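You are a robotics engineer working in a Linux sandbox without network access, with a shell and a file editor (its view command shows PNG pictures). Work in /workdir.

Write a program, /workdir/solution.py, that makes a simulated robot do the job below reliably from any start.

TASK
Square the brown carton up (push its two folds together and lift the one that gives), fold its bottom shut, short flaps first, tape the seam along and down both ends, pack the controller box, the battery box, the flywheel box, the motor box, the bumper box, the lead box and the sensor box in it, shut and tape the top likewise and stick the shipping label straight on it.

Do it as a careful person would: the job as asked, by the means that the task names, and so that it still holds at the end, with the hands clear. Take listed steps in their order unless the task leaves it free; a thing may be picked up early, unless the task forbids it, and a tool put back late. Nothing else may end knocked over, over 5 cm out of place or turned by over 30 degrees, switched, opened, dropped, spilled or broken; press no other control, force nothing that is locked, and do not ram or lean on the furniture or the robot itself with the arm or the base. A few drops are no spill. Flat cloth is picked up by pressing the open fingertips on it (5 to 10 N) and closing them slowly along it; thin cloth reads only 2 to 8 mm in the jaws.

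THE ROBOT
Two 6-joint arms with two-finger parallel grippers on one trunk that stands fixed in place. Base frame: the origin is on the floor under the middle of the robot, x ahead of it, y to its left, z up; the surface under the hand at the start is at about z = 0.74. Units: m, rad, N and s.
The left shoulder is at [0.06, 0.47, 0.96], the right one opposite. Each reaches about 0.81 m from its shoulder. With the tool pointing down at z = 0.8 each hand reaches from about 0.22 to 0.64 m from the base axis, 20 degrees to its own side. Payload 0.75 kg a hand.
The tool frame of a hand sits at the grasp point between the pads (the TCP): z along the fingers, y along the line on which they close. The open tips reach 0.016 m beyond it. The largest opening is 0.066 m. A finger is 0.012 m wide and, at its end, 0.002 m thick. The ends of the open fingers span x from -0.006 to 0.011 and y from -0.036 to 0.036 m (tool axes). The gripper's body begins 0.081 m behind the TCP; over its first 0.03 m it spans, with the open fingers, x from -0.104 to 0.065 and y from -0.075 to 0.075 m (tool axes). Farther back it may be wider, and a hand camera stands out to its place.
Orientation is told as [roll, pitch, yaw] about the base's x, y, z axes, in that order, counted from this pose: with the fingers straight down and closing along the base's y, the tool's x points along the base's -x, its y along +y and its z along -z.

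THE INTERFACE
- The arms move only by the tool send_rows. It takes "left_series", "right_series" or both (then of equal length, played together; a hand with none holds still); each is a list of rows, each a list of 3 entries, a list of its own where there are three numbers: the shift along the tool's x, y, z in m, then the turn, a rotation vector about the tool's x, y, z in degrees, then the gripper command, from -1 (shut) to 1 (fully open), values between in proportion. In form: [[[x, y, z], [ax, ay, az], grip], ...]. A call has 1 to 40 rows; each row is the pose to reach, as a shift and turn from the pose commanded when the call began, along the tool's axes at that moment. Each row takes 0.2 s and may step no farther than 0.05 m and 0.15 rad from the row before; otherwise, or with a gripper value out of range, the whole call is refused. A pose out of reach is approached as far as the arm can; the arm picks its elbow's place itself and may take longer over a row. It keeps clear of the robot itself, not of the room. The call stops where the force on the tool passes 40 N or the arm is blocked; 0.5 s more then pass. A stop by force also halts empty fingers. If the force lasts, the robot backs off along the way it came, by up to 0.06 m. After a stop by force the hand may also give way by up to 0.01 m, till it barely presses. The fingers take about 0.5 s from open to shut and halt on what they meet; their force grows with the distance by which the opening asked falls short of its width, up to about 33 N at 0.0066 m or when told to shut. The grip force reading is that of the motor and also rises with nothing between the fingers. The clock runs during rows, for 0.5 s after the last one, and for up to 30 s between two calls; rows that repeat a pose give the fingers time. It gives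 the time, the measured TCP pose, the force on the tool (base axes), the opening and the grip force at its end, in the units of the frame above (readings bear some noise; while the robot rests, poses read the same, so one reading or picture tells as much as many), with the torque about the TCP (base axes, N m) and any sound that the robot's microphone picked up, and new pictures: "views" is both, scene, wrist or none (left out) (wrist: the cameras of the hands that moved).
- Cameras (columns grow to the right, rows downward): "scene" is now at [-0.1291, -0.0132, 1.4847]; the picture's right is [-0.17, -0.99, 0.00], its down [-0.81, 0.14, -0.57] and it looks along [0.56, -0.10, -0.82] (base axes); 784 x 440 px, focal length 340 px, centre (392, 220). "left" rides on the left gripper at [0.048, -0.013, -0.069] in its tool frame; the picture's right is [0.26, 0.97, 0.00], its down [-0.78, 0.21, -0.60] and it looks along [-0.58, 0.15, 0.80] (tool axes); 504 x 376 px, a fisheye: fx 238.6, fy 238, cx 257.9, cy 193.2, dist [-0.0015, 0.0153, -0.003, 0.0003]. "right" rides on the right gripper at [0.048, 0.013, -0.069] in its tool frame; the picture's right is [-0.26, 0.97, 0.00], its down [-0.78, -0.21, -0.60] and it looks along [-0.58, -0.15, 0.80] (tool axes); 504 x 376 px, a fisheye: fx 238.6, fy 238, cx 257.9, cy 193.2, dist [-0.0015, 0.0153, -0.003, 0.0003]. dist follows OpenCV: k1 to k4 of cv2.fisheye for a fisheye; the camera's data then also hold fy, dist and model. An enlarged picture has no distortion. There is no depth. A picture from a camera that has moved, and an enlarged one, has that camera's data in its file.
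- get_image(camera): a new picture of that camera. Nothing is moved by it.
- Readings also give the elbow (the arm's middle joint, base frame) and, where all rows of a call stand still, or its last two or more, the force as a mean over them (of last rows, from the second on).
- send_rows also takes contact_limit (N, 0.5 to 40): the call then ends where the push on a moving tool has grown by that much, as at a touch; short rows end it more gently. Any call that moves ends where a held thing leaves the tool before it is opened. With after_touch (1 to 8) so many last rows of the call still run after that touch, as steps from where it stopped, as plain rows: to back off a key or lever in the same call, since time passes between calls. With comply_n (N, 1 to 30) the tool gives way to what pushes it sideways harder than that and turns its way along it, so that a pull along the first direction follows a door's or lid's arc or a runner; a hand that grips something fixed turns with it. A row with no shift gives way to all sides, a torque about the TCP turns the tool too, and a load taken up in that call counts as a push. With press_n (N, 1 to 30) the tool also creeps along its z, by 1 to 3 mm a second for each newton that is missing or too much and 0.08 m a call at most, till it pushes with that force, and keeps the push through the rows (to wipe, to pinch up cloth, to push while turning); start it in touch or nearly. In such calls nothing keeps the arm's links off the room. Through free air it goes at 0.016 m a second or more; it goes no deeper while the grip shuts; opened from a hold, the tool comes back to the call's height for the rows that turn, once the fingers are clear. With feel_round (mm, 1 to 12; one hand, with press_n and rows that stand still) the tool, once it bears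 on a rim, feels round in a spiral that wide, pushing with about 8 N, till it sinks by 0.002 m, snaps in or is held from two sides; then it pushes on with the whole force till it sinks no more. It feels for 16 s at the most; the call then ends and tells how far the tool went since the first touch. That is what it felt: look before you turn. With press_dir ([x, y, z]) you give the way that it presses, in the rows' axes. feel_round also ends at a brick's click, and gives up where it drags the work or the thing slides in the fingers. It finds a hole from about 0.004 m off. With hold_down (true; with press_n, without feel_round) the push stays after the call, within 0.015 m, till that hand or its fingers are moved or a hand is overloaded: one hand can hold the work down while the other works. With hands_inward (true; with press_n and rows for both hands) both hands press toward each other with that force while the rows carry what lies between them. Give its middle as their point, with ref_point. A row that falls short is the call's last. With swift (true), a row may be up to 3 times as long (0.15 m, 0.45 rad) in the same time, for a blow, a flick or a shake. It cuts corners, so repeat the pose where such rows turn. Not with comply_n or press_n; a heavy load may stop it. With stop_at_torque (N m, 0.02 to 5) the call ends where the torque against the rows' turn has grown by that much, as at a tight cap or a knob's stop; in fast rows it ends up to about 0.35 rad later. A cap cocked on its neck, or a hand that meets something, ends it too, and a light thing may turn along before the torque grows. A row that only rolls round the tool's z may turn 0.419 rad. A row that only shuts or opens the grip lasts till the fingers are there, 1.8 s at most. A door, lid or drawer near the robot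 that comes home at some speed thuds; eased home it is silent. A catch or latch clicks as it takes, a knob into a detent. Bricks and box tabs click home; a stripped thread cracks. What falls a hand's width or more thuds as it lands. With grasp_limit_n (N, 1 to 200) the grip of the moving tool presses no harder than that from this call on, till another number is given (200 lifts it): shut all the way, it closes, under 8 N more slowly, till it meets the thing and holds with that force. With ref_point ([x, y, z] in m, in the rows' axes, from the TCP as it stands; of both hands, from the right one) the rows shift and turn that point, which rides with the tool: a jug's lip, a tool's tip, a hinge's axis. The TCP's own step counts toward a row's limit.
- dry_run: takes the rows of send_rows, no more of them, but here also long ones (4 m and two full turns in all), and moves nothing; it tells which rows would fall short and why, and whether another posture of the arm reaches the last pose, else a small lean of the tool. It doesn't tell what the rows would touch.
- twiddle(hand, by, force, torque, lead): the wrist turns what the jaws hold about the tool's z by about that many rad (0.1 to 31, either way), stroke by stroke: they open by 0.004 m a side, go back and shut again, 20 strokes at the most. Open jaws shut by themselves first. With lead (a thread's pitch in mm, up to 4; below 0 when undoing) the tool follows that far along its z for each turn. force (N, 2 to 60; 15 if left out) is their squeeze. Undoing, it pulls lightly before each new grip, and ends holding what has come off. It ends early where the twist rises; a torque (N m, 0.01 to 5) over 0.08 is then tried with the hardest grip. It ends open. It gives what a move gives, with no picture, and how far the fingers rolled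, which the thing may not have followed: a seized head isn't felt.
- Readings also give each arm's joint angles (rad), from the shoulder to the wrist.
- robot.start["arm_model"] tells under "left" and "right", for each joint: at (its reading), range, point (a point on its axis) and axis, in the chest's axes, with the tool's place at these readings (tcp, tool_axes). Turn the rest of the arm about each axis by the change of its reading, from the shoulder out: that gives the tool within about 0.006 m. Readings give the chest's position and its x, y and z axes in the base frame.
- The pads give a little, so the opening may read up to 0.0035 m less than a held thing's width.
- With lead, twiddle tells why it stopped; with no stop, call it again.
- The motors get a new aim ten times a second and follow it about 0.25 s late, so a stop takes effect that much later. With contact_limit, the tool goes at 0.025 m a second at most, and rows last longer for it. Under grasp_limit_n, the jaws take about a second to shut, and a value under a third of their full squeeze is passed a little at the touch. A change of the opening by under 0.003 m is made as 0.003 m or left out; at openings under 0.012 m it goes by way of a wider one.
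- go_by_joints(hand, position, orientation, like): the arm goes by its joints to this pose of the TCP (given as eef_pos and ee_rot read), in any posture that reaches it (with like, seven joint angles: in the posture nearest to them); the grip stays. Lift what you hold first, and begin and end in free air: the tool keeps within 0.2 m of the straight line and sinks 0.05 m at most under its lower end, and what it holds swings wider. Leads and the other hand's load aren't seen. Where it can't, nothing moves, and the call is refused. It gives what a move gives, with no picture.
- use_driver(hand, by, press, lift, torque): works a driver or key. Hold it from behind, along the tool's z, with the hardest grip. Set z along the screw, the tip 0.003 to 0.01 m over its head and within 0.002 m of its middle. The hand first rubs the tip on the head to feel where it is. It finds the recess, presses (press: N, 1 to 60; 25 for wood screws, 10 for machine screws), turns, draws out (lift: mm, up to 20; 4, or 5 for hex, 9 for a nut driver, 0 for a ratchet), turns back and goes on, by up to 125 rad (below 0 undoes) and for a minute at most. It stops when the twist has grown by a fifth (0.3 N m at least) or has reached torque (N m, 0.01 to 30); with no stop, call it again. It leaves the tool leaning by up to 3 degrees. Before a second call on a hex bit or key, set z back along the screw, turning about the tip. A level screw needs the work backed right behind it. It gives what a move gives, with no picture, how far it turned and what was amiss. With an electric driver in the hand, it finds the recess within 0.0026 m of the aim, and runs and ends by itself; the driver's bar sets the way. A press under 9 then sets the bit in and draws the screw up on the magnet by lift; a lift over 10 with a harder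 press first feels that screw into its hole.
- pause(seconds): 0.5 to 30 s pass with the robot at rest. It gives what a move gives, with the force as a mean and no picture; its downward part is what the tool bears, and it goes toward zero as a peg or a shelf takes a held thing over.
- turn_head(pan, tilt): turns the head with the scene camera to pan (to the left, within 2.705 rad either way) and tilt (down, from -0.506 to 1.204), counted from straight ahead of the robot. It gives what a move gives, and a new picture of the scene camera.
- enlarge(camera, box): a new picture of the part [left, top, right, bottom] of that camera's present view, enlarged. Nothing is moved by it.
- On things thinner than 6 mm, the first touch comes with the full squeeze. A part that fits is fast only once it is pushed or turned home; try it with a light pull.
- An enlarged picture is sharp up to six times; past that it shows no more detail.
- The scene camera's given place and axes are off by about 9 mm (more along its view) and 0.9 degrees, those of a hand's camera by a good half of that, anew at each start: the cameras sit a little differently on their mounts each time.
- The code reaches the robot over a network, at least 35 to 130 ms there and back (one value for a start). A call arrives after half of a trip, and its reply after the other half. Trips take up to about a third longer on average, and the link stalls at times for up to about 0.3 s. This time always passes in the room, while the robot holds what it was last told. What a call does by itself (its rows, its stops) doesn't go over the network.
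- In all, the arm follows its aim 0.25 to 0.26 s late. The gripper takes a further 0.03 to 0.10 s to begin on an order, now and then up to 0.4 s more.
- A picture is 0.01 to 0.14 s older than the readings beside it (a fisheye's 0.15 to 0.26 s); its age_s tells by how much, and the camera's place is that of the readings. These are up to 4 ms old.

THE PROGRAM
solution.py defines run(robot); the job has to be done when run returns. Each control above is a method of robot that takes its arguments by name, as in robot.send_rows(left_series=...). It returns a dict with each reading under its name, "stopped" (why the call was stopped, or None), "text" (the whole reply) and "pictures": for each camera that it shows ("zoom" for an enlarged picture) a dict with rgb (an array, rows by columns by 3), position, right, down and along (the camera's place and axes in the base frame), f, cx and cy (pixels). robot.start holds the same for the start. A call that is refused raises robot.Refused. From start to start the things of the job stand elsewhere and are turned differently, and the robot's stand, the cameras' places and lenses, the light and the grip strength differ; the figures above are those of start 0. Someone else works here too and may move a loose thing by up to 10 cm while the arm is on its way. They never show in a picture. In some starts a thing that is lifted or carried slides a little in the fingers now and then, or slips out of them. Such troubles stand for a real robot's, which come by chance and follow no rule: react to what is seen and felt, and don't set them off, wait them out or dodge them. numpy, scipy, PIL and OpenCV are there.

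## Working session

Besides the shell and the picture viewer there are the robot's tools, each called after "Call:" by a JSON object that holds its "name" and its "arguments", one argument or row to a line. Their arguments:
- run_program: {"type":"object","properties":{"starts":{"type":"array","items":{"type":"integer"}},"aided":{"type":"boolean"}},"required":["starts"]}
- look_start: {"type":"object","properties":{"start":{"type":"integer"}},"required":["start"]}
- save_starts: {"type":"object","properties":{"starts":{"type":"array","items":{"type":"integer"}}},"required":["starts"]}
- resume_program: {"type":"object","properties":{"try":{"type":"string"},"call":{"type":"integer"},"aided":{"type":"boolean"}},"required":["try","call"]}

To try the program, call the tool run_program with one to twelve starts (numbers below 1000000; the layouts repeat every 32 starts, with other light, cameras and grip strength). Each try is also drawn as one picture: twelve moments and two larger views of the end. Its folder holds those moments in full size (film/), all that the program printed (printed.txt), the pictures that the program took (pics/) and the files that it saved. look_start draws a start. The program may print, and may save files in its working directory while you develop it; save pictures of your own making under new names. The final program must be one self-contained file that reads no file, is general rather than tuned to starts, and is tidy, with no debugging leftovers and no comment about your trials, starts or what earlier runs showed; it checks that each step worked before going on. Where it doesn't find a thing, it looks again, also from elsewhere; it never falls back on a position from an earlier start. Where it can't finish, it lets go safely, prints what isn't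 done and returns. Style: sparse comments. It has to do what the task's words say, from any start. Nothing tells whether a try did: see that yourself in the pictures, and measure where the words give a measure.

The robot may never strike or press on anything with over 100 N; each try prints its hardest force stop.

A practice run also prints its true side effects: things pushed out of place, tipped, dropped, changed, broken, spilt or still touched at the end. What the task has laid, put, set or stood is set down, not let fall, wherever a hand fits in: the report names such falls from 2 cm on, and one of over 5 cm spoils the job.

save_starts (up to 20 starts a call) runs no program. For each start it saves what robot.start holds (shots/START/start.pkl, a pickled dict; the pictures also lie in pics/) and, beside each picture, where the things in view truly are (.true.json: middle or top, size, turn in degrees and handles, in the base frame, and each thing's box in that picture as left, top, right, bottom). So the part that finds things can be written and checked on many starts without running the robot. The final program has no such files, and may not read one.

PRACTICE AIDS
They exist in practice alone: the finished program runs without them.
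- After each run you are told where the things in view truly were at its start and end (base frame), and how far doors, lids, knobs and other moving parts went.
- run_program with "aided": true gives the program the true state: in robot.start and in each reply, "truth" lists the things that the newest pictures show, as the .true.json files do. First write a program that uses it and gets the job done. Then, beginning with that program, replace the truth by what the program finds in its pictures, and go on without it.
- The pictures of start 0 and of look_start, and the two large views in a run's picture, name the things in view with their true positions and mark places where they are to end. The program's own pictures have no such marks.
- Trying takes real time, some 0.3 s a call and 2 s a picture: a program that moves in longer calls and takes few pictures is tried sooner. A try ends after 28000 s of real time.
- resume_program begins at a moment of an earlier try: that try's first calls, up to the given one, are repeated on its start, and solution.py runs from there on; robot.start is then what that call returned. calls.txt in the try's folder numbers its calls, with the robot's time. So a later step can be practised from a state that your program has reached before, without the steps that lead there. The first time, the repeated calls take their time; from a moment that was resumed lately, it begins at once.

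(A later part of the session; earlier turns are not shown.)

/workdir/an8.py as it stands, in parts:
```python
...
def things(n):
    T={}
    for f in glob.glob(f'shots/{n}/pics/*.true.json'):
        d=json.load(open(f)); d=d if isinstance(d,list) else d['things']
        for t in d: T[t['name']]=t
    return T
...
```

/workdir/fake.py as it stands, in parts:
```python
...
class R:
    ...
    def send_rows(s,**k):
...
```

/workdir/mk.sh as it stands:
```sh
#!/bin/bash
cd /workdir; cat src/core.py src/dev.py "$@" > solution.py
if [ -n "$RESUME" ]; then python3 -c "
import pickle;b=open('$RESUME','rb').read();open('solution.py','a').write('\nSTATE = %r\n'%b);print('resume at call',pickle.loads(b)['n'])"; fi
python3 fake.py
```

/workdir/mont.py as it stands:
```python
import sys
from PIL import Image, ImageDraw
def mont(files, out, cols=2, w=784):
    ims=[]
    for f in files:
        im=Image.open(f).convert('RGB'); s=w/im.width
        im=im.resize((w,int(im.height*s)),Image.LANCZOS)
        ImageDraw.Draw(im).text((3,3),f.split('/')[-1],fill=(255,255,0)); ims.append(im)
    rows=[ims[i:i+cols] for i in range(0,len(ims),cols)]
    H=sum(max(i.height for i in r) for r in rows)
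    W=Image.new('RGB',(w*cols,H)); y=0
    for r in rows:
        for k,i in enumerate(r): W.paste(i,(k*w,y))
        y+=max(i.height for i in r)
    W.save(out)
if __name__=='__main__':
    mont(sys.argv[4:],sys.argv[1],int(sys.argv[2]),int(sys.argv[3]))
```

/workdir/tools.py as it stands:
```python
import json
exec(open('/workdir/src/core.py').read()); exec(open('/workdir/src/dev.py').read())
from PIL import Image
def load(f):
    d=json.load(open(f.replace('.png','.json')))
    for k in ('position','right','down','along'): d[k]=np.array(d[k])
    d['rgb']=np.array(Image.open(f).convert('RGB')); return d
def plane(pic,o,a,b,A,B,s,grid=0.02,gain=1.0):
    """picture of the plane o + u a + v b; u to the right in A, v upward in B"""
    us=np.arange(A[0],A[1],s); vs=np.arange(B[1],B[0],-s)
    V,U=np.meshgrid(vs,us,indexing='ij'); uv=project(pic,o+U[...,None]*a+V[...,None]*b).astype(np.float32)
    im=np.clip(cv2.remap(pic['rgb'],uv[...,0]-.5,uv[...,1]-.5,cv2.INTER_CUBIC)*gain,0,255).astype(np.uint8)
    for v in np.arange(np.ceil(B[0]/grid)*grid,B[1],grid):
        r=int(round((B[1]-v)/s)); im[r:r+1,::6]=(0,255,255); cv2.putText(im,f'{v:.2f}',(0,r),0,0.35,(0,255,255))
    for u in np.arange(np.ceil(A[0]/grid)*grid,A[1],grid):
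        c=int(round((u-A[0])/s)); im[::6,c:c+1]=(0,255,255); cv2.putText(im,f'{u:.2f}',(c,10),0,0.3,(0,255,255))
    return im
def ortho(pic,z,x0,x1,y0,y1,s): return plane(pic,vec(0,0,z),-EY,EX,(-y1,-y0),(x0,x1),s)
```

```bash
cd /workdir && mkdir -p old && cp src/core.py old/core1.py && cp src/dev.py old/dev1.py && cp tools.py old/tools1.py && cp fake.py old/fake1.py && cp mk.sh old/mk1.sh && mv an*.py old/ && cat > src/core.py <<'EOF'
"""Erects a flat carton, tapes its bottom, packs seven boxes in it, tapes its top and labels it."""
import itertools

import cv2
import numpy as np
from scipy.ndimage import map_coordinates
from scipy.optimize import least_squares
from scipy.spatial.transform import Rotation

HANDS = ("left", "right")
SIDE = {"left": -1.0, "right": 1.0}
OTHER = {"left": "right", "right": "left"}
TABLE = 0.74
TIP = 0.016
OPEN, SHUT = 0.066, 0.0
EX, EY, EZ = np.eye(3)
DOWN = np.diag([-1.0, 1.0, -1.0])
LIMITS = np.array([[-3.054, 3.054], [-1.815, 1.2217], [0.035, 3.106],
                   [-3.054, 3.054], [-1.832, 2.199], [-3.054, 3.054]])
COMPLIANCE = np.array([0.005, 0.0055, 0.004, 0.008, 0.005, 0.03])
REST = np.array([-0.3, -0.36, 1.9, 0.0, 1.4, 0.0])
CORNERS = np.array(list(itertools.product((-1.0, 1.0), repeat=3)))
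rad = np.radians


class Failed(Exception):
    pass


# ------------------------------------------------------------------ geometry

def vec(*a):
    return np.array(a, float)


def norm(v):
    return np.linalg.norm(v, axis=-1)


def unit(v):
    return v / norm(v)[..., None]


def wrap(a, period=2 * np.pi):
    return (a + period / 2) % period - period / 2


def heading(degrees):
    return vec(np.cos(rad(degrees)), np.sin(rad(degrees)), 0)


def expm(v):
    return cv2.Rodrigues(np.array(v, float))[0]


def logm(R):
    return Rotation.from_matrix(R).as_rotvec()


def about(axis):
    K = np.cross(np.eye(3), axis)

    def turn(a):
        a = np.asarray(a)[..., None, None]
        return np.eye(3) + np.sin(a) * K + (1 - np.cos(a)) * (K @ K)
    return turn


rot_x, rot_y, rot_z = about(EX), about(EY), about(EZ)


def frame(z, x=None, y=None):
    """Axes with the given z and, as nearly as can be, the given x or y."""
    z = unit(z)
    x = np.cross(y, z) if x is None else x
    x = unit(x - z * (x @ z))
    return np.column_stack([x, np.cross(z, x), z])


def leaning(toward, degrees):
    """Finger direction of a hand whose wrist leans from the vertical toward a level direction."""
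    return -EZ * np.cos(rad(degrees)) - toward * np.sin(rad(degrees))


class Pose:
    """A pose of the TCP, with the opening asked for and the force that the hand is to exert."""

    def __init__(self, p, R, gap=None, push=(0, 0, 0)):
        self.p, self.R, self.gap, self.push = p, R, gap, np.array(push, float)

    def moved(self, shift=0.0, gap=None, push=(0, 0, 0)):
        return Pose(self.p + shift, self.R, self.gap if gap is None else gap, push)

    @property
    def tip(self):
        return self.p + TIP * self.R[:, 2]


def tip_at(p, R, gap=None, push=(0, 0, 0)):
    return Pose(p - TIP * R[:, 2], R, gap, push)


class Block:
    """An upright cuboid; yaw is in degrees."""

    def __init__(self, centre, yaw, size):
        self.centre, self.yaw, self.size = np.array(centre, float), yaw, np.array(size, float)
        self.R = rot_z(rad(yaw))

    @property
    def top(self):
        return self.centre[2] + self.size[2] / 2

    def corners(self):
        return self.centre + (CORNERS * self.size / 2) @ self.R.T

    def distance(self, points):
        d = np.abs((points - self.centre) @ self.R) - self.size / 2
        return norm(np.maximum(d, 0)) + np.minimum(d.max(-1), 0)


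# ------------------------------------------------------------------ kinematics

def shoulder(h):
    return vec(0.06, -0.47 * SIDE[h], 0.96)


def fk(h, q):
    """TCP, tool axes, elbow and wrist centre at the joint angles q (one set or many)."""
    q, s = np.moveaxis(q, -1, 0), SIDE[h]
    A = rot_z(s * q[0])
    elbow = shoulder(h) + A @ rot_y(q[1]) @ vec(0.06, 0, 0.3)
    B = A @ rot_y(q[1] + q[2])
    wrist = elbow + 0.3 * B[..., 2]
    R = B @ rot_z(s * q[3]) @ rot_y(q[4]) @ rot_z(s * q[5])
    return wrist + 0.1997 * R[..., 2], R, elbow, wrist


def ik(h, p, R):
    """Both wrist postures for one pose or many; NaN where the arm is too short."""
    s = SIDE[h]
    d = p - 0.1997 * R[..., 2] - shoulder(h)
    upper, fore, crank = np.hypot(0.06, 0.3), 0.3, np.arctan(0.2)
    c = (norm(d) ** 2 - upper ** 2 - fore ** 2) / (2 * upper * fore)
    bend, turn = np.arccos(np.where(np.abs(c) < 1, c, np.nan)), np.arctan2(d[..., 1], d[..., 0])
    lean = (np.arctan2(norm(d[..., :2]), d[..., 2]) - crank
            - np.arctan2(fore * np.sin(bend), upper + fore * np.cos(bend)))
    M = rot_y(-lean - bend - crank) @ rot_z(-turn) @ R
    a, b = np.arctan2(M[..., 1, 2], M[..., 0, 2]), np.arccos(np.clip(M[..., 2, 2], -1, 1))
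    g = np.arctan2(M[..., 2, 1], -M[..., 2, 0])
    arm = (s * turn, lean, bend + crank)
    return np.array([np.stack([*arm, s * a, b, s * g], -1),
                     np.stack([*arm, wrap(s * a + np.pi), -b, wrap(s * g + np.pi)], -1)])


def margin(q):
    return np.nan_to_num(np.minimum(q - LIMITS[:, 0], LIMITS[:, 1] - q).min(-1), nan=-9.0)


def jacobian(h, q):
    p, R, elbow, wrist = fk(h, q)
    s = SIDE[h]
    pitch = rot_z(s * q[0]) @ EY
    fore = unit(wrist - elbow)
    axes = np.array([s * EZ, pitch, pitch, s * fore, expm(fore * s * q[3]) @ pitch, s * R[:, 2]])
    points = np.array([shoulder(h), shoulder(h), elbow, wrist, wrist, wrist])
    return np.hstack([np.cross(axes, p - points), axes]).T


def hand_balls(gap):
    """Balls (x, y, z, radius) in the tool frame that cover the hand."""
    fingers = [(0.002, s * (gap / 2 + y), z, r) for s in (-1, 1)
               for y, z, r in ((0.002, 0.009, 0.007), (0.006, -0.008, 0.011), (0.011, -0.028, 0.017), (0.014, -0.052, 0.023))]
    rail = [(0, y, -0.09, 0.025) for y in np.linspace(-0.056, 0.056, 5)]
    cameras = [(-0.087, 0, -0.108, 0.034), (-0.05, 0, -0.11, 0.028), (0.055, 0, -0.079, 0.013)]
    return np.array(fingers + rail + cameras + [(0, 0, z, 0.036) for z in (-0.13, -0.165, -0.2)])


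def steps_between(a, b, shift, turn):
    angle = np.arccos(np.clip((np.trace(a.R.T @ b.R) - 1) / 2, -1, 1))
    return int(max(1, np.ceil(norm(a.p - b.p) / shift), np.ceil(angle / turn)))


def between(a, b, n):
    spin = logm(a.R.T @ b.R)
    gap = a.gap if b.gap is None else b.gap
    return [Pose(a.p + (b.p - a.p) * t, a.R @ expm(spin * t), gap if a.gap is None else a.gap + (gap - a.gap) * t,
                 a.push + (b.push - a.push) * t) for t in np.arange(1, n + 1) / n]


def densify(path, shift=0.03, turn=0.15):
    out = path[:1]
    for pose in path[1:]:
        out = out + between(out[-1], pose, steps_between(out[-1], pose, shift, turn))
    return out


class Arm:
    """One arm: its calibration, what it holds, and the model of its soft joints."""

    def __init__(self, name, q):
        self.name = name
        self.offset, self.base, self.mount = np.zeros(6), np.zeros(3), np.zeros(6)
        self.gap = OPEN
        self.carry()
        self.lose(q)

    def carry(self, balls=(), weight=0.0, balance=(0, 0, 0), point=(0, 0, TIP)):
        """What the hand holds, and the point that pushes, in the tool frame."""
        self.load, self.weight = np.reshape(balls, (-1, 4)), weight
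        self.balance, self.point = np.array(balance, float), np.array(point, float)

    def lose(self, q):
        self.want, self.sent, self.eased = q.copy(), q.copy(), q.copy()
        self.way, self.trim, self.push = np.zeros(6), np.zeros(6), np.zeros(3)
        self.anchored = False

    def pose(self, q):
        p, R = fk(self.name, q + self.offset)[:2]
        return Pose(p + self.base, R, self.gap, self.push)

    def postures(self, path):
        return ik(self.name, np.array([a.p for a in path]) - self.base, np.array([a.R for a in path])) - self.offset

    def track(self, path, q):
        """Joint angles along the poses, going on from q."""
        out = []
        for pair in self.postures(path).swapaxes(0, 1):
            change = wrap(pair - q)
            q = q + change[np.argmin(np.abs(change).sum(1))]
            out.append(q)
        return np.array(out)

    def balls(self, Q, gap=None):
        p, R, elbow, wrist = fk(self.name, Q + self.offset)
        hand = np.vstack([hand_balls(self.gap if gap is None else gap), self.load])
        links = [elbow + (wrist - elbow) * t for t in (0.85, 0.65, 0.45, 0.25, 0.0)]
        centres = np.concatenate([p[:, None] + hand[:, :3] @ R.swapaxes(1, 2), np.stack(links, 1)], 1)
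        return centres + self.base, np.r_[hand[:, 3], [0.04] * 5]

    def command(self, q, push):
        self.want, self.push = q.copy(), push
        p, R, elbow, wrist = fk(self.name, q)
        lift = self.weight * EZ
        wrench = np.r_[push + lift, np.cross(R @ self.point, push) + np.cross(R @ self.balance, lift)]
        if wrench.any():
            q = q + COMPLIANCE * (wrench @ jacobian(self.name, q))
        self.way = np.clip(self.way + (q - self.eased) / 0.004, -1, 1)
        self.eased = q
        reach = (np.array([elbow, wrist, wrist + 0.08 * R[:, 2]]) - shoulder(self.name)) @ rot_z(SIDE[self.name] * q[0])[:, 0]
        torque = 9.81 * reach @ vec(0.93, 0.45, 0.8)
        friction = vec(0.0035, 0.004 + 0.002 * abs(torque), 0.009, 0.007, 0.0045, 0.005)
        sag = vec(0, 0.0033 * torque, 0.004, 0, 0.001, 0)
        return np.clip(q + friction * self.way - sag + self.trim, LIMITS[:, 0] + 0.004, LIMITS[:, 1] - 0.004)


# ------------------------------------------------------------------ motion

class Rig:
    """Moves the arms in calibrated coordinates, round the things that it knows of."""

    def __init__(self, robot):
        self.robot = robot
        self.last = robot.start
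        self.arm = {h: Arm(h, self.joints(h)) for h in HANDS}
        self.things = {"deck": Block((-0.31, 0, 0.42), 0, (1, 1.6, 0.835))}
        self.heard = ""
        self.random = np.random.default_rng(0)

    def joints(self, h):
        return np.array(self.last[h + "_joint angles"], float)[[0, 1, 3, 4, 5, 6]]

    def pose(self, h):
        return self.arm[h].pose(self.joints(h))

    def aim(self, h):
        return self.arm[h].pose(self.arm[h].want)

    def lag(self, h):
        return self.aim(h).tip - self.pose(h).tip

    def width(self, h):
        return self.last[h + "_grip_width"]

    def force(self, h):
        return np.array(self.last[h + "_force"], float)

    def pause(self, seconds):
        self.last = self.robot.pause(seconds=seconds)

    def play(self, tracks, **options):
        """Sends each hand's list of (joint angles, opening, push) as rows; False if the robot stopped short."""
        rows = {h: [] for h in tracks}
        before = {h: self.arm[h].sent for h in tracks}
        for step in zip(*tracks.values()):
            after = {h: self.arm[h].command(q, push) for h, (q, _, push) in zip(tracks, step)}
            n = max(self.rows_needed(h, before[h], after[h], 0.045, 0.135, 1) for h in tracks)
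            for h, (_, gap, _) in zip(tracks, step):
                rows[h] += [(q, gap) for q in np.linspace(before[h], after[h], n + 1)[1:]]
            before = after
        for i in range(0, len(rows[next(iter(rows))]), 40):
            series = {}
            for h in tracks:
                arm, part = self.arm[h], rows[h][i:i + 40]
                p0, R0 = fk(h, arm.sent)[:2]
                p, R = fk(h, np.array([q for q, _ in part]))[:2]
                series[h + "_series"] = [[a.tolist(), b.tolist(), float(np.clip(2 * gap / OPEN - 1, -1, 1))] for a, b, (_, gap)
                                         in zip((p - p0) @ R0, np.degrees(logm(R0.T @ R)), part)]
                arm.sent, arm.gap = part[-1]
            self.last = self.robot.send_rows(**series, **options)
            self.heard += self.last["text"]
            astray = any(np.abs(self.joints(h) - self.arm[h].sent).max() > 0.7 for h in tracks)
            if self.last["stopped"] or astray or "out of reach" in self.last["text"]:
                for h in tracks:
                    self.arm[h].lose(self.joints(h))
                return False
        return True

    @staticmethod
    def rows_needed(h, qa, qb, shift, turn, samples=12):
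        p, R = fk(h, np.linspace(qa, qb, samples + 1))[:2]
        angles = np.arccos(np.clip((np.einsum("nij,nij->n", R[1:], R[:-1]) - 1) / 2, -1, 1))
        return max(1, int(np.ceil(samples * max(norm(np.diff(p, axis=0)).max() / shift, angles.max() / turn))))

    def move(self, left=None, right=None, shift=0.02, turn=0.08, **options):
        """Straight lines through poses; lists for both hands are of equal length and run together."""
        paths = {h: w if isinstance(w, list) else [w] for h, w in zip(HANDS, (left, right)) if w is not None}
        dense = {h: [self.aim(h)] for h in paths}
        for leg in zip(*paths.values()):
            n = max(steps_between(dense[h][-1], to, shift, turn) for h, to in zip(paths, leg))
            for h, to in zip(paths, leg):
                dense[h] += between(dense[h][-1], to, n)
        tracks = {}
        for h, path in dense.items():
            Q = self.arm[h].track(path[1:], self.arm[h].want)
            if margin(Q).min() < -0.02:
                raise Failed(f"the {h} hand cannot reach {np.round(path[-1].p, 3)}")
            tracks[h] = [(q, a.gap, a.push) for q, a in zip(Q, path[1:])]
        return self.play(tracks, **options)

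    def grip(self, rows=1, **gaps):
        return self.play({h: [(self.arm[h].want, gap, self.arm[h].push)] * rows for h, gap in gaps.items()})

    def settle(self, *hands, within=0.0015, tries=3):
        """In free air: trims the commands until the readings are where they should be."""
        for _ in range(tries):
            off = [h for h in hands if norm(self.lag(h)) > within or norm(logm(self.pose(h).R.T @ self.aim(h).R)) > 0.015]
            if not off:
                return
            for h in off:
                arm = self.arm[h]
                error = arm.want - self.joints(h)
                back = (error * arm.way < 0) & (np.abs(error) > 0.002)
                arm.trim = np.clip(arm.trim + np.where(back, 0.0, error), -0.05, 0.05)
                arm.way = np.where(back, arm.way + np.sign(error) * 1.2, arm.way)
            self.grip(**{h: self.arm[h].gap for h in off})

    def clearance(self, h, Q, ignore=(), gap=None):
        """Least distance of the arm and its load from the table, the things and the other arm, for each posture."""
        centres, radii = self.arm[h].balls(Q, gap)
        gaps = [centres[..., 2] - TABLE] + [b.distance(centres) for name, b in self.things.items() if name not in ignore]
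        if OTHER[h] not in ignore:
            theirs, sizes = self.arm[OTHER[h]].balls(self.joints(OTHER[h])[None])
            gaps.append((norm(centres[:, :, None] - theirs[0]) - sizes).min(-1))
        return (np.min(gaps, 0) - radii).min(-1)

    def route(self, h, goal):
        start = self.arm[h].want
        ends = self.clearance(h, np.array([start, goal])) - 0.003

        def free(a, b):
            Q = np.linspace(a, b, int(np.abs((b - a) * vec(25, 25, 20, 8, 10, 6)).max()) + 3)
            need = np.minimum(ends[0] + 0.02 * norm(Q - start), ends[1] + 0.02 * norm(Q - goal))
            return (self.clearance(h, Q) > np.minimum(need, 0.02)).all()

        if free(start, goal):
            return [goal]
        out, back = [], []
        for spread in (0.15, 0.3, 0.5, 0.8):
            mix = np.clip(self.random.uniform(-0.3, 1.3, (80, 1)), 0, 1)
            vias = start + (goal - start) * mix + self.random.normal(0, spread, (80, 6)) - spread * np.eye(6)[1]
            vias = vias[(margin(vias) > 0.1) & (self.clearance(h, vias) > 0.03)]
            for via in sorted(vias, key=lambda q: norm(q - start) + norm(q - goal))[:30]:
                reached, leads = free(start, via), free(via, goal)
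                if reached and leads:
                    return [via, goal]
                out, back = out + [via] * int(reached), back + [via] * int(leads)
            for a, b in sorted(itertools.product(out, back), key=lambda ab: norm(ab[0] - ab[1]))[:20]:
                if free(a, b):
                    return [a, b, goal]
        raise Failed(f"no free way for the {h} arm")

    def jump(self, h, q):
        """The robot's own joint move: it passes the straight wrist, and leaves the command exactly known."""
        arm = self.arm[h]
        sent = arm.command(q, np.zeros(3))
        p, R = fk(h, sent)[:2]
        try:
            self.last = self.robot.go_by_joints(hand=h, position=p.tolist(), like=np.insert(sent, 2, 0).tolist(),
                                                orientation=Rotation.from_matrix(R @ DOWN).as_euler("xyz").tolist())
        except self.robot.Refused:
            arm.lose(self.joints(h))
            return False
        if self.last["stopped"] or np.abs(self.joints(h) - sent).max() > 0.3:
            arm.lose(self.joints(h))
            return False
        arm.sent, arm.anchored = sent, True
        return True

    def swing(self, h, goal, pace):
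        arm = self.arm[h]
        start = arm.want
        if start[4] * goal[4] < 0 or min(abs(start[4]), abs(goal[4])) < 0.2:
            n = self.rows_needed(h, start, goal, 0.25, 1.5)
            return all(self.jump(h, q) for q in np.linspace(start, goal, n + 1)[1:])
        n = self.rows_needed(h, start, goal, 0.034 * pace, 0.1 * pace) + 2
        ease = [t - np.sin(2 * np.pi * t) / (4 * np.pi) for t in np.arange(1, n + 1) / n]
        return self.play({h: [(start + (goal - start) * t, arm.gap, np.zeros(3)) for t in ease]})

    def travel(self, h, goal, pace=1.0):
        """Through free air to these joint angles."""
        arm = self.arm[h]
        for _ in range(4):
            arm.trim = np.zeros(6)
            if np.abs(goal - arm.want).max() < 1e-3 or all(self.swing(h, q, pace) for q in self.route(h, goal)):
                if not arm.anchored:
                    self.jump(h, goal)
                return
        raise Failed(f"the {h} arm is held up on its way")

    def rate(self, h, path, ignore=()):
        """How well the arm can follow the path (below 0: not at all), and the joint angles along it."""
        arm, path = self.arm[h], densify(path)
        best = (-9.0, None)
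        for q in arm.postures(path[:1])[:, 0]:
            Q = arm.track(path, q)
            room = min(margin(Q).min() - 0.03, 2 * (Q[:, 2].min() - 0.4), 0.9 - np.abs(np.diff(Q, axis=0)).max(initial=0))
            if not room > 0:
                continue
            gap = max(arm.gap if a.gap is None else a.gap for a in path)
            score = min(room, np.abs(Q[:, 4]).min() - 0.1, 20 * self.clearance(h, Q, ignore, gap).min(), 0.3)
            if score > 0:
                score += 0.01 * (16 - np.abs(Q[0] - arm.want).sum())
            best = max(best, (score, Q), key=lambda b: b[0])
        return best

    def choose(self, h, build, options, ignore=()):
        """The option whose path suits the arm best, and its first joint angles; earlier options win ties."""
        rated = [(self.rate(h, build(*option), ignore), option) for option in options]
        ranks = [score - 0.1 * i / len(rated) if score > 0 else -9 for i, ((score, _), _) in enumerate(rated)]
        (score, Q), option = rated[int(np.argmax(ranks))]
        if score <= 0:
            raise Failed(f"the {h} hand finds no posture for its work")
        return option, Q[0]

    def rest(self, *hands):
        for h in hands:
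            self.travel(h, REST)
EOF
python3 mont.py pics/m.png 3 600 shots/{1,5,9,13,34,74}/pics/000_scene.png; python3 -c "
import json,pickle
d=json.load(open('shots/0/pics/000_scene.true.json')); d=d if isinstance(d,list) else d['things']
for t in d:
    if 'carton' not in t['name'] or 'inside' in t['name']: print({k:v for k,v in t.items() if k!='box'})
s=pickle.load(open('shots/0/start.pkl','rb')); print(s.keys()); print({k:v for k,v in s['pictures']['left'].items() if k!='rgb'})
" | cut -c1-330
```

```text
{'name': 'controller box', 'centre': [0.504, 0.351, 0.752], 'size': [0.078, 0.052, 0.024], 'yaw': -90.0, 'tilt': 0, 'foot_top_z': [0.74, 0.764]}
{'name': 'brown carton inside', 'top': [0.357, -0.026, 0.828], 'size': [0.228, 0.158], 'yaw': -94.0}
{'name': 'battery box', 'centre': [0.346, 0.275, 0.756], 'size': [0.088, 0.042, 0.032], 'yaw': 169.0, 'tilt': 0, 'foot_top_z': [0.74, 0.772]}
{'name': 'flywheel box', 'centre': [0.573, -0.086, 0.75], 'size': [0.056, 0.056, 0.02], 'yaw': 89.0, 'tilt': 0, 'foot_top_z': [0.74, 0.76]}
{'name': 'motor box', 'centre': [0.469, 0.225, 0.759], 'size': [0.05, 0.05, 0.038], 'yaw': -131.0, 'tilt': 0, 'foot_top_z': [0.74, 0.778]}
{'name': 'bumper box', 'centre': [0.613, 0.326, 0.754], 'size': [0.064, 0.044, 0.028], 'yaw': -10.0, 'tilt': 0, 'foot_top_z': [0.74, 0.768]}
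{'name': 'lead box', 'centre': [0.589, -0.2, 0.753], 'size': [0.07, 0.04, 0.026], 'yaw': 131.0, 'tilt': 0, 'foot_top_z': [0.74, 0.766]}
{'name': 'sensor box', 'centre': [0.63, 0.07, 0.751], 'size': [0.052, 0.038, 0.022], 'yaw': 156.0, 'tilt': 0, 'foot_top_z': [0.74, 0.762]}
{'name': 'shipping label', 'centre': [0.682, -0.331, 0.815], 'size': [0.076, 0.114, 0.0], 'yaw': -88.0, 'tilt': 0, 'foot_top_z': [0.814, 0.816]}
dict_keys(['stopped', 'text', 't', 'left_eef_pos', 'left_ee_rot', 'left_force', 'left_ft_torque', 'left_grip_width', 'left_gripper_force', 'left_joint angles', 'left_elbow', 'right_eef_pos', 'right_ee_rot', 'right_force', 'right_ft_torque', 'right_grip_width', 'right_gripper_force', 'right_joint angles', 'right_elbow', 'chest po
{'position': array([0.2627, 0.1589, 1.1501]), 'right': array([-0.2531,  0.9674,  0.0088]), 'down': array([0.7807, 0.1988, 0.5924]), 'along': array([ 0.5713,  0.1568, -0.8056]), 'f': 238.6, 'cx': 257.9, 'cy': 193.2, 'fy': 238.0, 'dist': array([-0.0015,  0.0153, -0.003 ,  0.0003]), 'model': 'fisheye', 'age_s': 0.26}
```

View /workdir/pics/m.png

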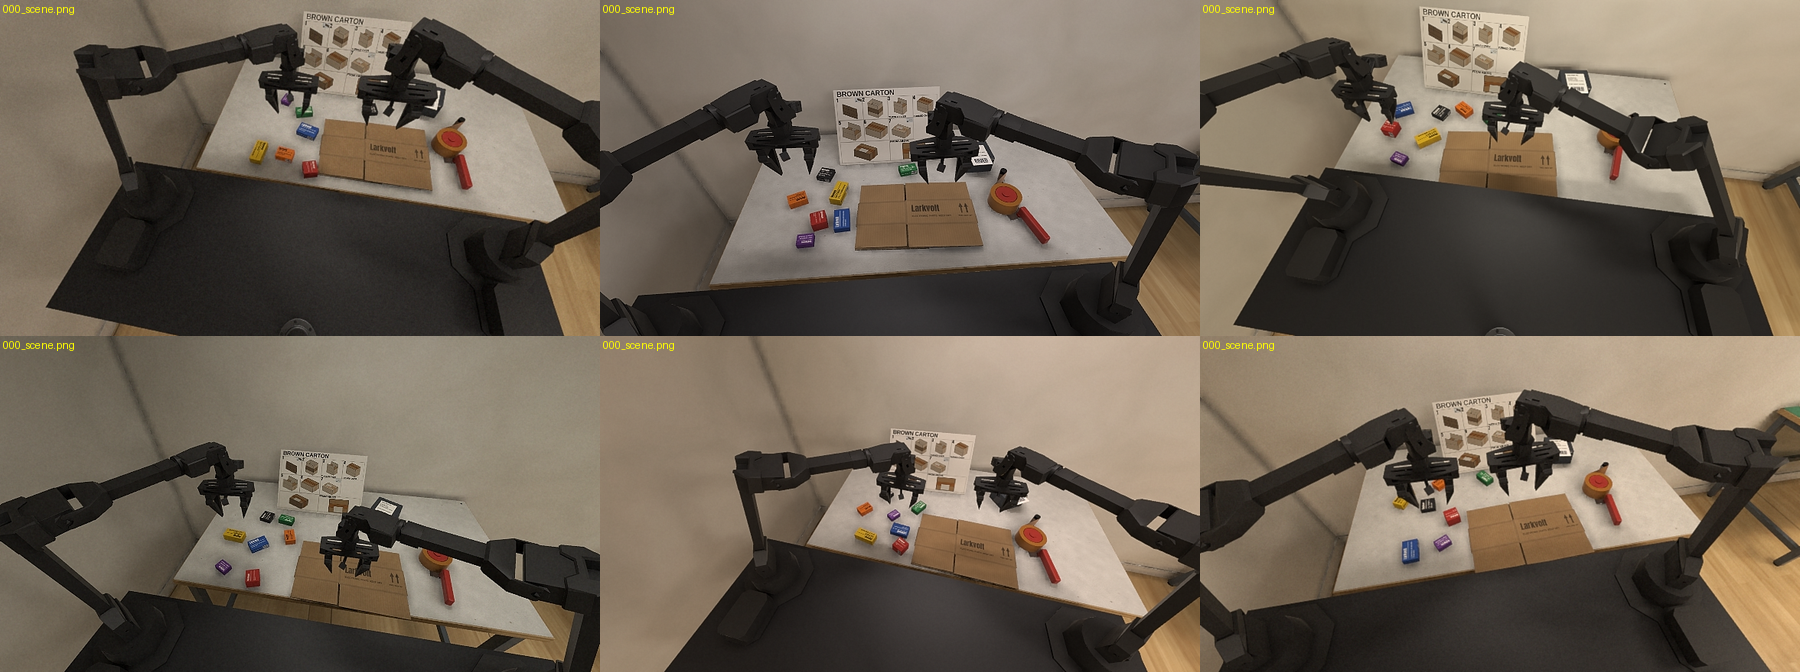

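```bash
cd /workdir
cat > src/dev.py <<'EOF'

# ---- dev helpers
import json, pickle, traceback
np.set_printoptions(precision=3, suppress=True, linewidth=170)
def log(*a):
    with open("log.txt", "a") as f: print(*a, file=f)
STATE = None
class Counter:
    def __init__(self, robot, n=0): self.r, self.n, self.start, self.Refused, self.truth = robot, n, robot.start, robot.Refused, {}; self.note(robot.start)
    def note(self, r):
        for t in r.get("truth", []): self.truth[t["name"]] = t
    def __getattr__(self, name):
        if name.startswith("__"): raise AttributeError(name)
        f = getattr(self.r, name)
        def call(**k):
            self.n += 1
            try: r = f(**k)
            except self.Refused as e:
                log(f"   #{self.n} {name} REFUSED {str(e)[:200]}"); raise
            self.note(r)
            if r.get("stopped"): log(f"   #{self.n} {name} STOP {r['stopped'][:120]}")
            for line in r.get("text", "").split("\n"):
                if line.strip() and "allow a turn" not in line and "stops so far" not in line and not line.startswith(("t:", "left_", "right_", "chest", "head", "truth")) and "png" not in line and name not in ("enlarge", "get_image") and not (r.get("stopped") and r["stopped"][:20] in line): log(f"   #{self.n} {name}: {line[:200]}")
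            return r
        return call
def rep(g, tag, *hands):
    for h in hands or HANDS:
        a, b = g.pose(h), g.aim(h)
        log(f"{tag} #{g.robot.n} t={g.last['t']:.0f} {h[0]} tip{a.tip} e{((a.tip-b.tip)*1000).round(0)} r{np.degrees(logm(a.R@b.R.T)).round(0)} F{g.force(h).round(0)} w{g.width(h)*1000:.1f}")
def tr(g, key="carton"):
    out = []
    for t in g.robot.truth.values():
        if key in t["name"]:
            n = t["name"].replace("brown carton ", "").replace(" flap", "").replace("bottom", "b").replace("top", "t")
            if "now" in t: out.append(f"{n}={t['now']:.0f}")
            elif "inside" not in n: out.append(f"{n}:{t.get('top', t.get('centre'))} y{t.get('yaw')} t{t.get('tilt')}")
    log("   T", "; ".join(sorted(out)))
EOF
cat > exp/s1.py <<'EOF'
def viewpoints(g, h, pic, target, count=7):
    arm = g.arm[h]
    p, R = fk(h, g.joints(h))[:2]
    place, axes = (pic["position"] - p) @ R, R.T @ np.column_stack([pic["right"], pic["down"], pic["along"]])
    poses = []
    for tilt_x, tilt_y, roll, far in g.random.uniform((-0.3, -0.2, 0, 0.27), (0.9, 1.2, 2 * np.pi, 0.4), (600, 4)):
        look = unit(vec(tilt_x, tilt_y * SIDE[h], -1))
        R = frame(look, x=EX) @ rot_z(roll) @ axes.T
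        poses.append(Pose(target - far * look - R @ place, R))
    Q = arm.postures(poses).reshape(-1, 6)
    Q = Q[(margin(Q) > 0.15) & (np.abs(Q[:, 4]) > 0.3) & (Q[:, 2] > 0.6)]
    Q = Q[g.clearance(h, Q) > 0.06]
    gains = []
    for q in Q:
        R = fk(h, q)[1]
        J = np.hstack([jacobian(h, q), np.eye(6)[:, :3], np.kron(np.eye(2), R)]) / np.repeat((0.002, 0.005), 3)[:, None]
        gains.append(J.T @ J)
    known, chosen = np.diag(np.repeat((0.02, 0.06, 0.005, 0.005, 0.01), 3) ** -2.0), []
    for _ in range(count):
        i = np.argmax(np.linalg.slogdet(known + np.array(gains))[1])
        known += gains[i]
        chosen.append(Q[i])
    log(h, len(Q))
    return sorted(chosen, key=lambda q: (q[4] < 0, q[3]))
def run(robot):
    robot = Counter(robot); g = Rig(robot)
    g.things["all"] = Block((0.55, 0, 0.78), 0, (0.7, 1.4, 0.08)); g.things["leaflet"] = Block((0.9, 0, 0.9), 0, (0.26, 1.4, 0.4))
    for h in HANDS: g.jump(h, g.joints(h))
    g.rest(*HANDS); rep(g, "rest")
    g.last = robot.turn_head(pan=0, tilt=0.9); sc = g.last["pictures"]["scene"]
    def zoom(P):
        d = np.array(P) - sc["position"]; uv = np.stack([d @ sc["right"], d @ sc["down"]], 1) / (d @ sc["along"])[:, None] * sc["f"] + (sc["cx"], sc["cy"])
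        lo, hi = np.clip(uv.min(0), 0, (784, 440)), np.clip(uv.max(0), 0, (784, 440))
        return robot.enlarge(camera="scene", box=[int(v) for v in (*lo, *hi)])["pictures"]["zoom"]
    t = robot.truth["brown carton inside"]; u = heading(t["yaw"]); v = np.cross(EZ, u)
    C = vec(*t["top"][:2], 0.75) + 0.085 * u + 0.045 * v
    D = dict(scene=sc, flat=zoom(Block(C, t["yaw"], (0.47, 0.33, 0.02)).corners()), shots=[])
    D["left"] = zoom(Block((0.5, 0.18, 0.76), 0, (0.52, 0.75, 0.04)).corners()); D["right"] = zoom(Block((0.53, -0.33, 0.78), 0, (0.56, 0.7, 0.08)).corners())
    D["truth"] = dict(robot.truth)
    for h in HANDS:
        for q in viewpoints(g, h, robot.start["pictures"][h], C, 8):
            t0, n0, qa = g.last["t"], robot.n, g.arm[h].want
            g.travel(h, q); t1 = g.last["t"]
            g.play({h: [(q, OPEN, np.zeros(3))]}, views="wrist")
            log(h, q.round(1), "dq", np.abs(q - qa).max().round(1), "calls", robot.n - n0, "s", round(t1 - t0, 1), "err", np.degrees(g.joints(h) - q).round(1))
            D["shots"].append(dict(h=h, q=g.joints(h), pic=g.last["pictures"][h]))
        g.rest(h)
    D["after"] = dict(robot.truth)
    pickle.dump(D, open("data.pkl", "wb"))
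EOF
cat > fake.py <<'EOF'
# offline check of solution.py: perfect tracking, no physics
import pickle, sys, copy, os, traceback, json, glob, time
import numpy as np
from scipy.spatial.transform import Rotation
os.makedirs('/tmp/fake',exist_ok=True); os.chdir('/tmp/fake')
if os.path.exists('log.txt'): os.remove('log.txt')
S={}; exec(compile(open('/workdir/solution.py').read(),'/workdir/solution.py','exec'),S)
class R:
    class Refused(Exception): pass
    def __init__(s,n):
        s.start=pickle.load(open(f'/workdir/shots/{n}/start.pkl','rb'))
        d=json.load(open(f'/workdir/shots/{n}/pics/000_scene.true.json')); s.start['truth']=d if isinstance(d,list) else d['things']
        s.now=copy.copy(s.start); s.now['stopped']=None; s.now['text']=''; s.n=0
    def setq(s,h,q): s.now[h+'_joint angles']=np.insert(q,2,0).tolist()
    def go_by_joints(s,hand,position,orientation,like):
        s.now=copy.copy(s.now); s.n+=1; s.now['t']+=2; s.setq(hand,np.array(like)[[0,1,3,4,5,6]]); return s.now
    def send_rows(s,**k):
        s.now=copy.copy(s.now); s.n+=1
        for h in ('left','right'):
            if h+'_series' not in k: continue
            q=np.array(s.now[h+'_joint angles'],float)[[0,1,3,4,5,6]]; p0,R0=S['fk'](h,q)[:2]; A=S['Arm'](h,q)
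            Q=A.track([S['Pose'](p0+R0@np.array(sh),R0@S['expm'](np.radians(tu))) for sh,tu,g in k[h+'_series']],q)
            if S['margin'](Q).min()<-1e-3: print('FAKE: out of reach',h,s.n)
            else: s.setq(h,Q[-1])
            s.now[h+'_grip_width']=0.033*(k[h+'_series'][-1][2]+1); n=len(Q)
        s.now['t']+=0.2*n+0.6
        return s.now
    def __getattr__(s,name):
        def f(**k):
            r=copy.copy(s.now); r['pictures']=dict(s.start['pictures']); r['pictures']['zoom']=r['pictures']['scene']; return r
        return f
r=R(int(sys.argv[1]) if len(sys.argv)>1 else 0); t0=time.time()
try: S['run'](r); print('fake ok',r.n,'calls',round(r.now['t']),'s; cpu',round(time.time()-t0))
except Exception: print('\n'.join(traceback.format_exc().split('\n')[-12:]))
EOF
cat src/core.py src/dev.py exp/s1.py > solution.py; python3 fake.py; cat /tmp/fake/log.txt | cut -c1-150 | head -24
```

```text
fake ok 61 calls 174 s; cpu 0
rest #4 t=12 l tip[0.338 0.557 1.064] e[-2.  0.  4.] r[ 0. -1. -0.] F[-1.  0. -0.] w66.0
rest #4 t=12 r tip[ 0.338 -0.557  1.064] e[-2. -0.  4.] r[-0. -1.  0.] F[-1.  1.  0.] w66.0
left 76
left [ 1.6  0.   2.3 -2.8  0.4  0.2] dq 2.8 calls 3 s 11.8 err [ 0.2 -0.1  0.3 -0.4 -0.3  0.3]
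left [ 0.9 -0.2  2.2 -0.2  1.   1.3] dq 2.6 calls 3 s 11.2 err [-0.2 -1.2 -0.7  0.4  0.2  0.3]
left [ 1.6  0.7  0.9  0.   1.2 -2.8] dq 4.1 calls 3 s 12.6 err [ 0.2 -0.4 -0.7  0.4  0.2 -0.3]
left [ 0.5  0.8  0.9  0.1  1.  -0.3] dq 2.5 calls 3 s 10.0 err [-0.2 -0.5  0.3  0.4 -0.3  0.3]
left [ 0.5  0.8  0.9  0.1  1.  -0.3] dq 0.0 calls 1 s 0.0 err [-0.2 -0.5  0.3  0.4 -0.3  0.3]
left [ 0.4  0.4  1.5 -2.9 -1.6 -2.5] dq 3.0 calls 5 s 8.0 err [-0.2 -2.3  0.3 -0.4 -0.3 -0.3]
left [ 1.1  0.1  1.8 -2.7 -1.3 -1. ] dq 1.5 calls 2 s 3.0 err [ 0.2 -1.8  0.3  0.4  0.2  0.3]
left [ 1.8  0.8  1.   2.2 -0.8  1.6] dq 4.8 calls 4 s 18.2 err [ 0.2 -0.5 -0.7  0.4  0.2  0.3]
right 127
right [ 1.8  0.9  0.8 -1.2  1.1 -0.9] dq 2.1 calls 3 s 9.8 err [ 0.2 -0.5 -0.7 -0.4 -0.3 -0.3]
right [ 1.8  0.9  0.7 -0.9  1.2 -1.3] dq 0.5 calls 2 s 1.8 err [ 0.2 -0.5 -0.7  0.4  0.2 -0.3]
right [-0.2  0.6  1.1  0.2  1.3 -0.6] dq 2.0 calls 2 s 8.0 err [-0.2 -2.8  0.3  0.4  0.2  0.3]
right [-0.  -0.9  2.3  0.3  2.   1.3] dq 1.9 calls 2 s 4.6 err [ 0.2 -0.2  0.3  0.4  0.2  0.3]
right [-0.  -0.9  2.3  0.3  2.   1.3] dq 0.0 calls 1 s 0.0 err [ 0.2 -0.2  0.3  0.4  0.2  0.3]
right [-0.5  0.2  1.9 -2.8 -1.   2.5] dq 3.1 calls 6 s 10.0 err [-0.2 -0.2 -0.7 -0.4 -0.3  0.3]
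right [ 2.1 -0.4  2.5  1.4 -0.6  2.8] dq 4.2 calls 3 s 11.4 err [ 0.2 -1.   0.3  0.4  0.2  0.3]
right [ 2.2 -0.3  2.4  2.8 -0.9  0.9] dq 1.9 calls 2 s 4.2 err [ 0.2  0.  -0.7  0.4 -0.3 -0.3]
```

```bash
cd /workdir && sed -i 's/        known += gains\[i\]/        known += gains[i]; gains[i] = gains[i] * 0/' exp/s1.py && cat src/core.py src/dev.py exp/s1.py > solution.py; python3 fake.py
```

```text
fake ok 64 calls 182 s; cpu 0
```

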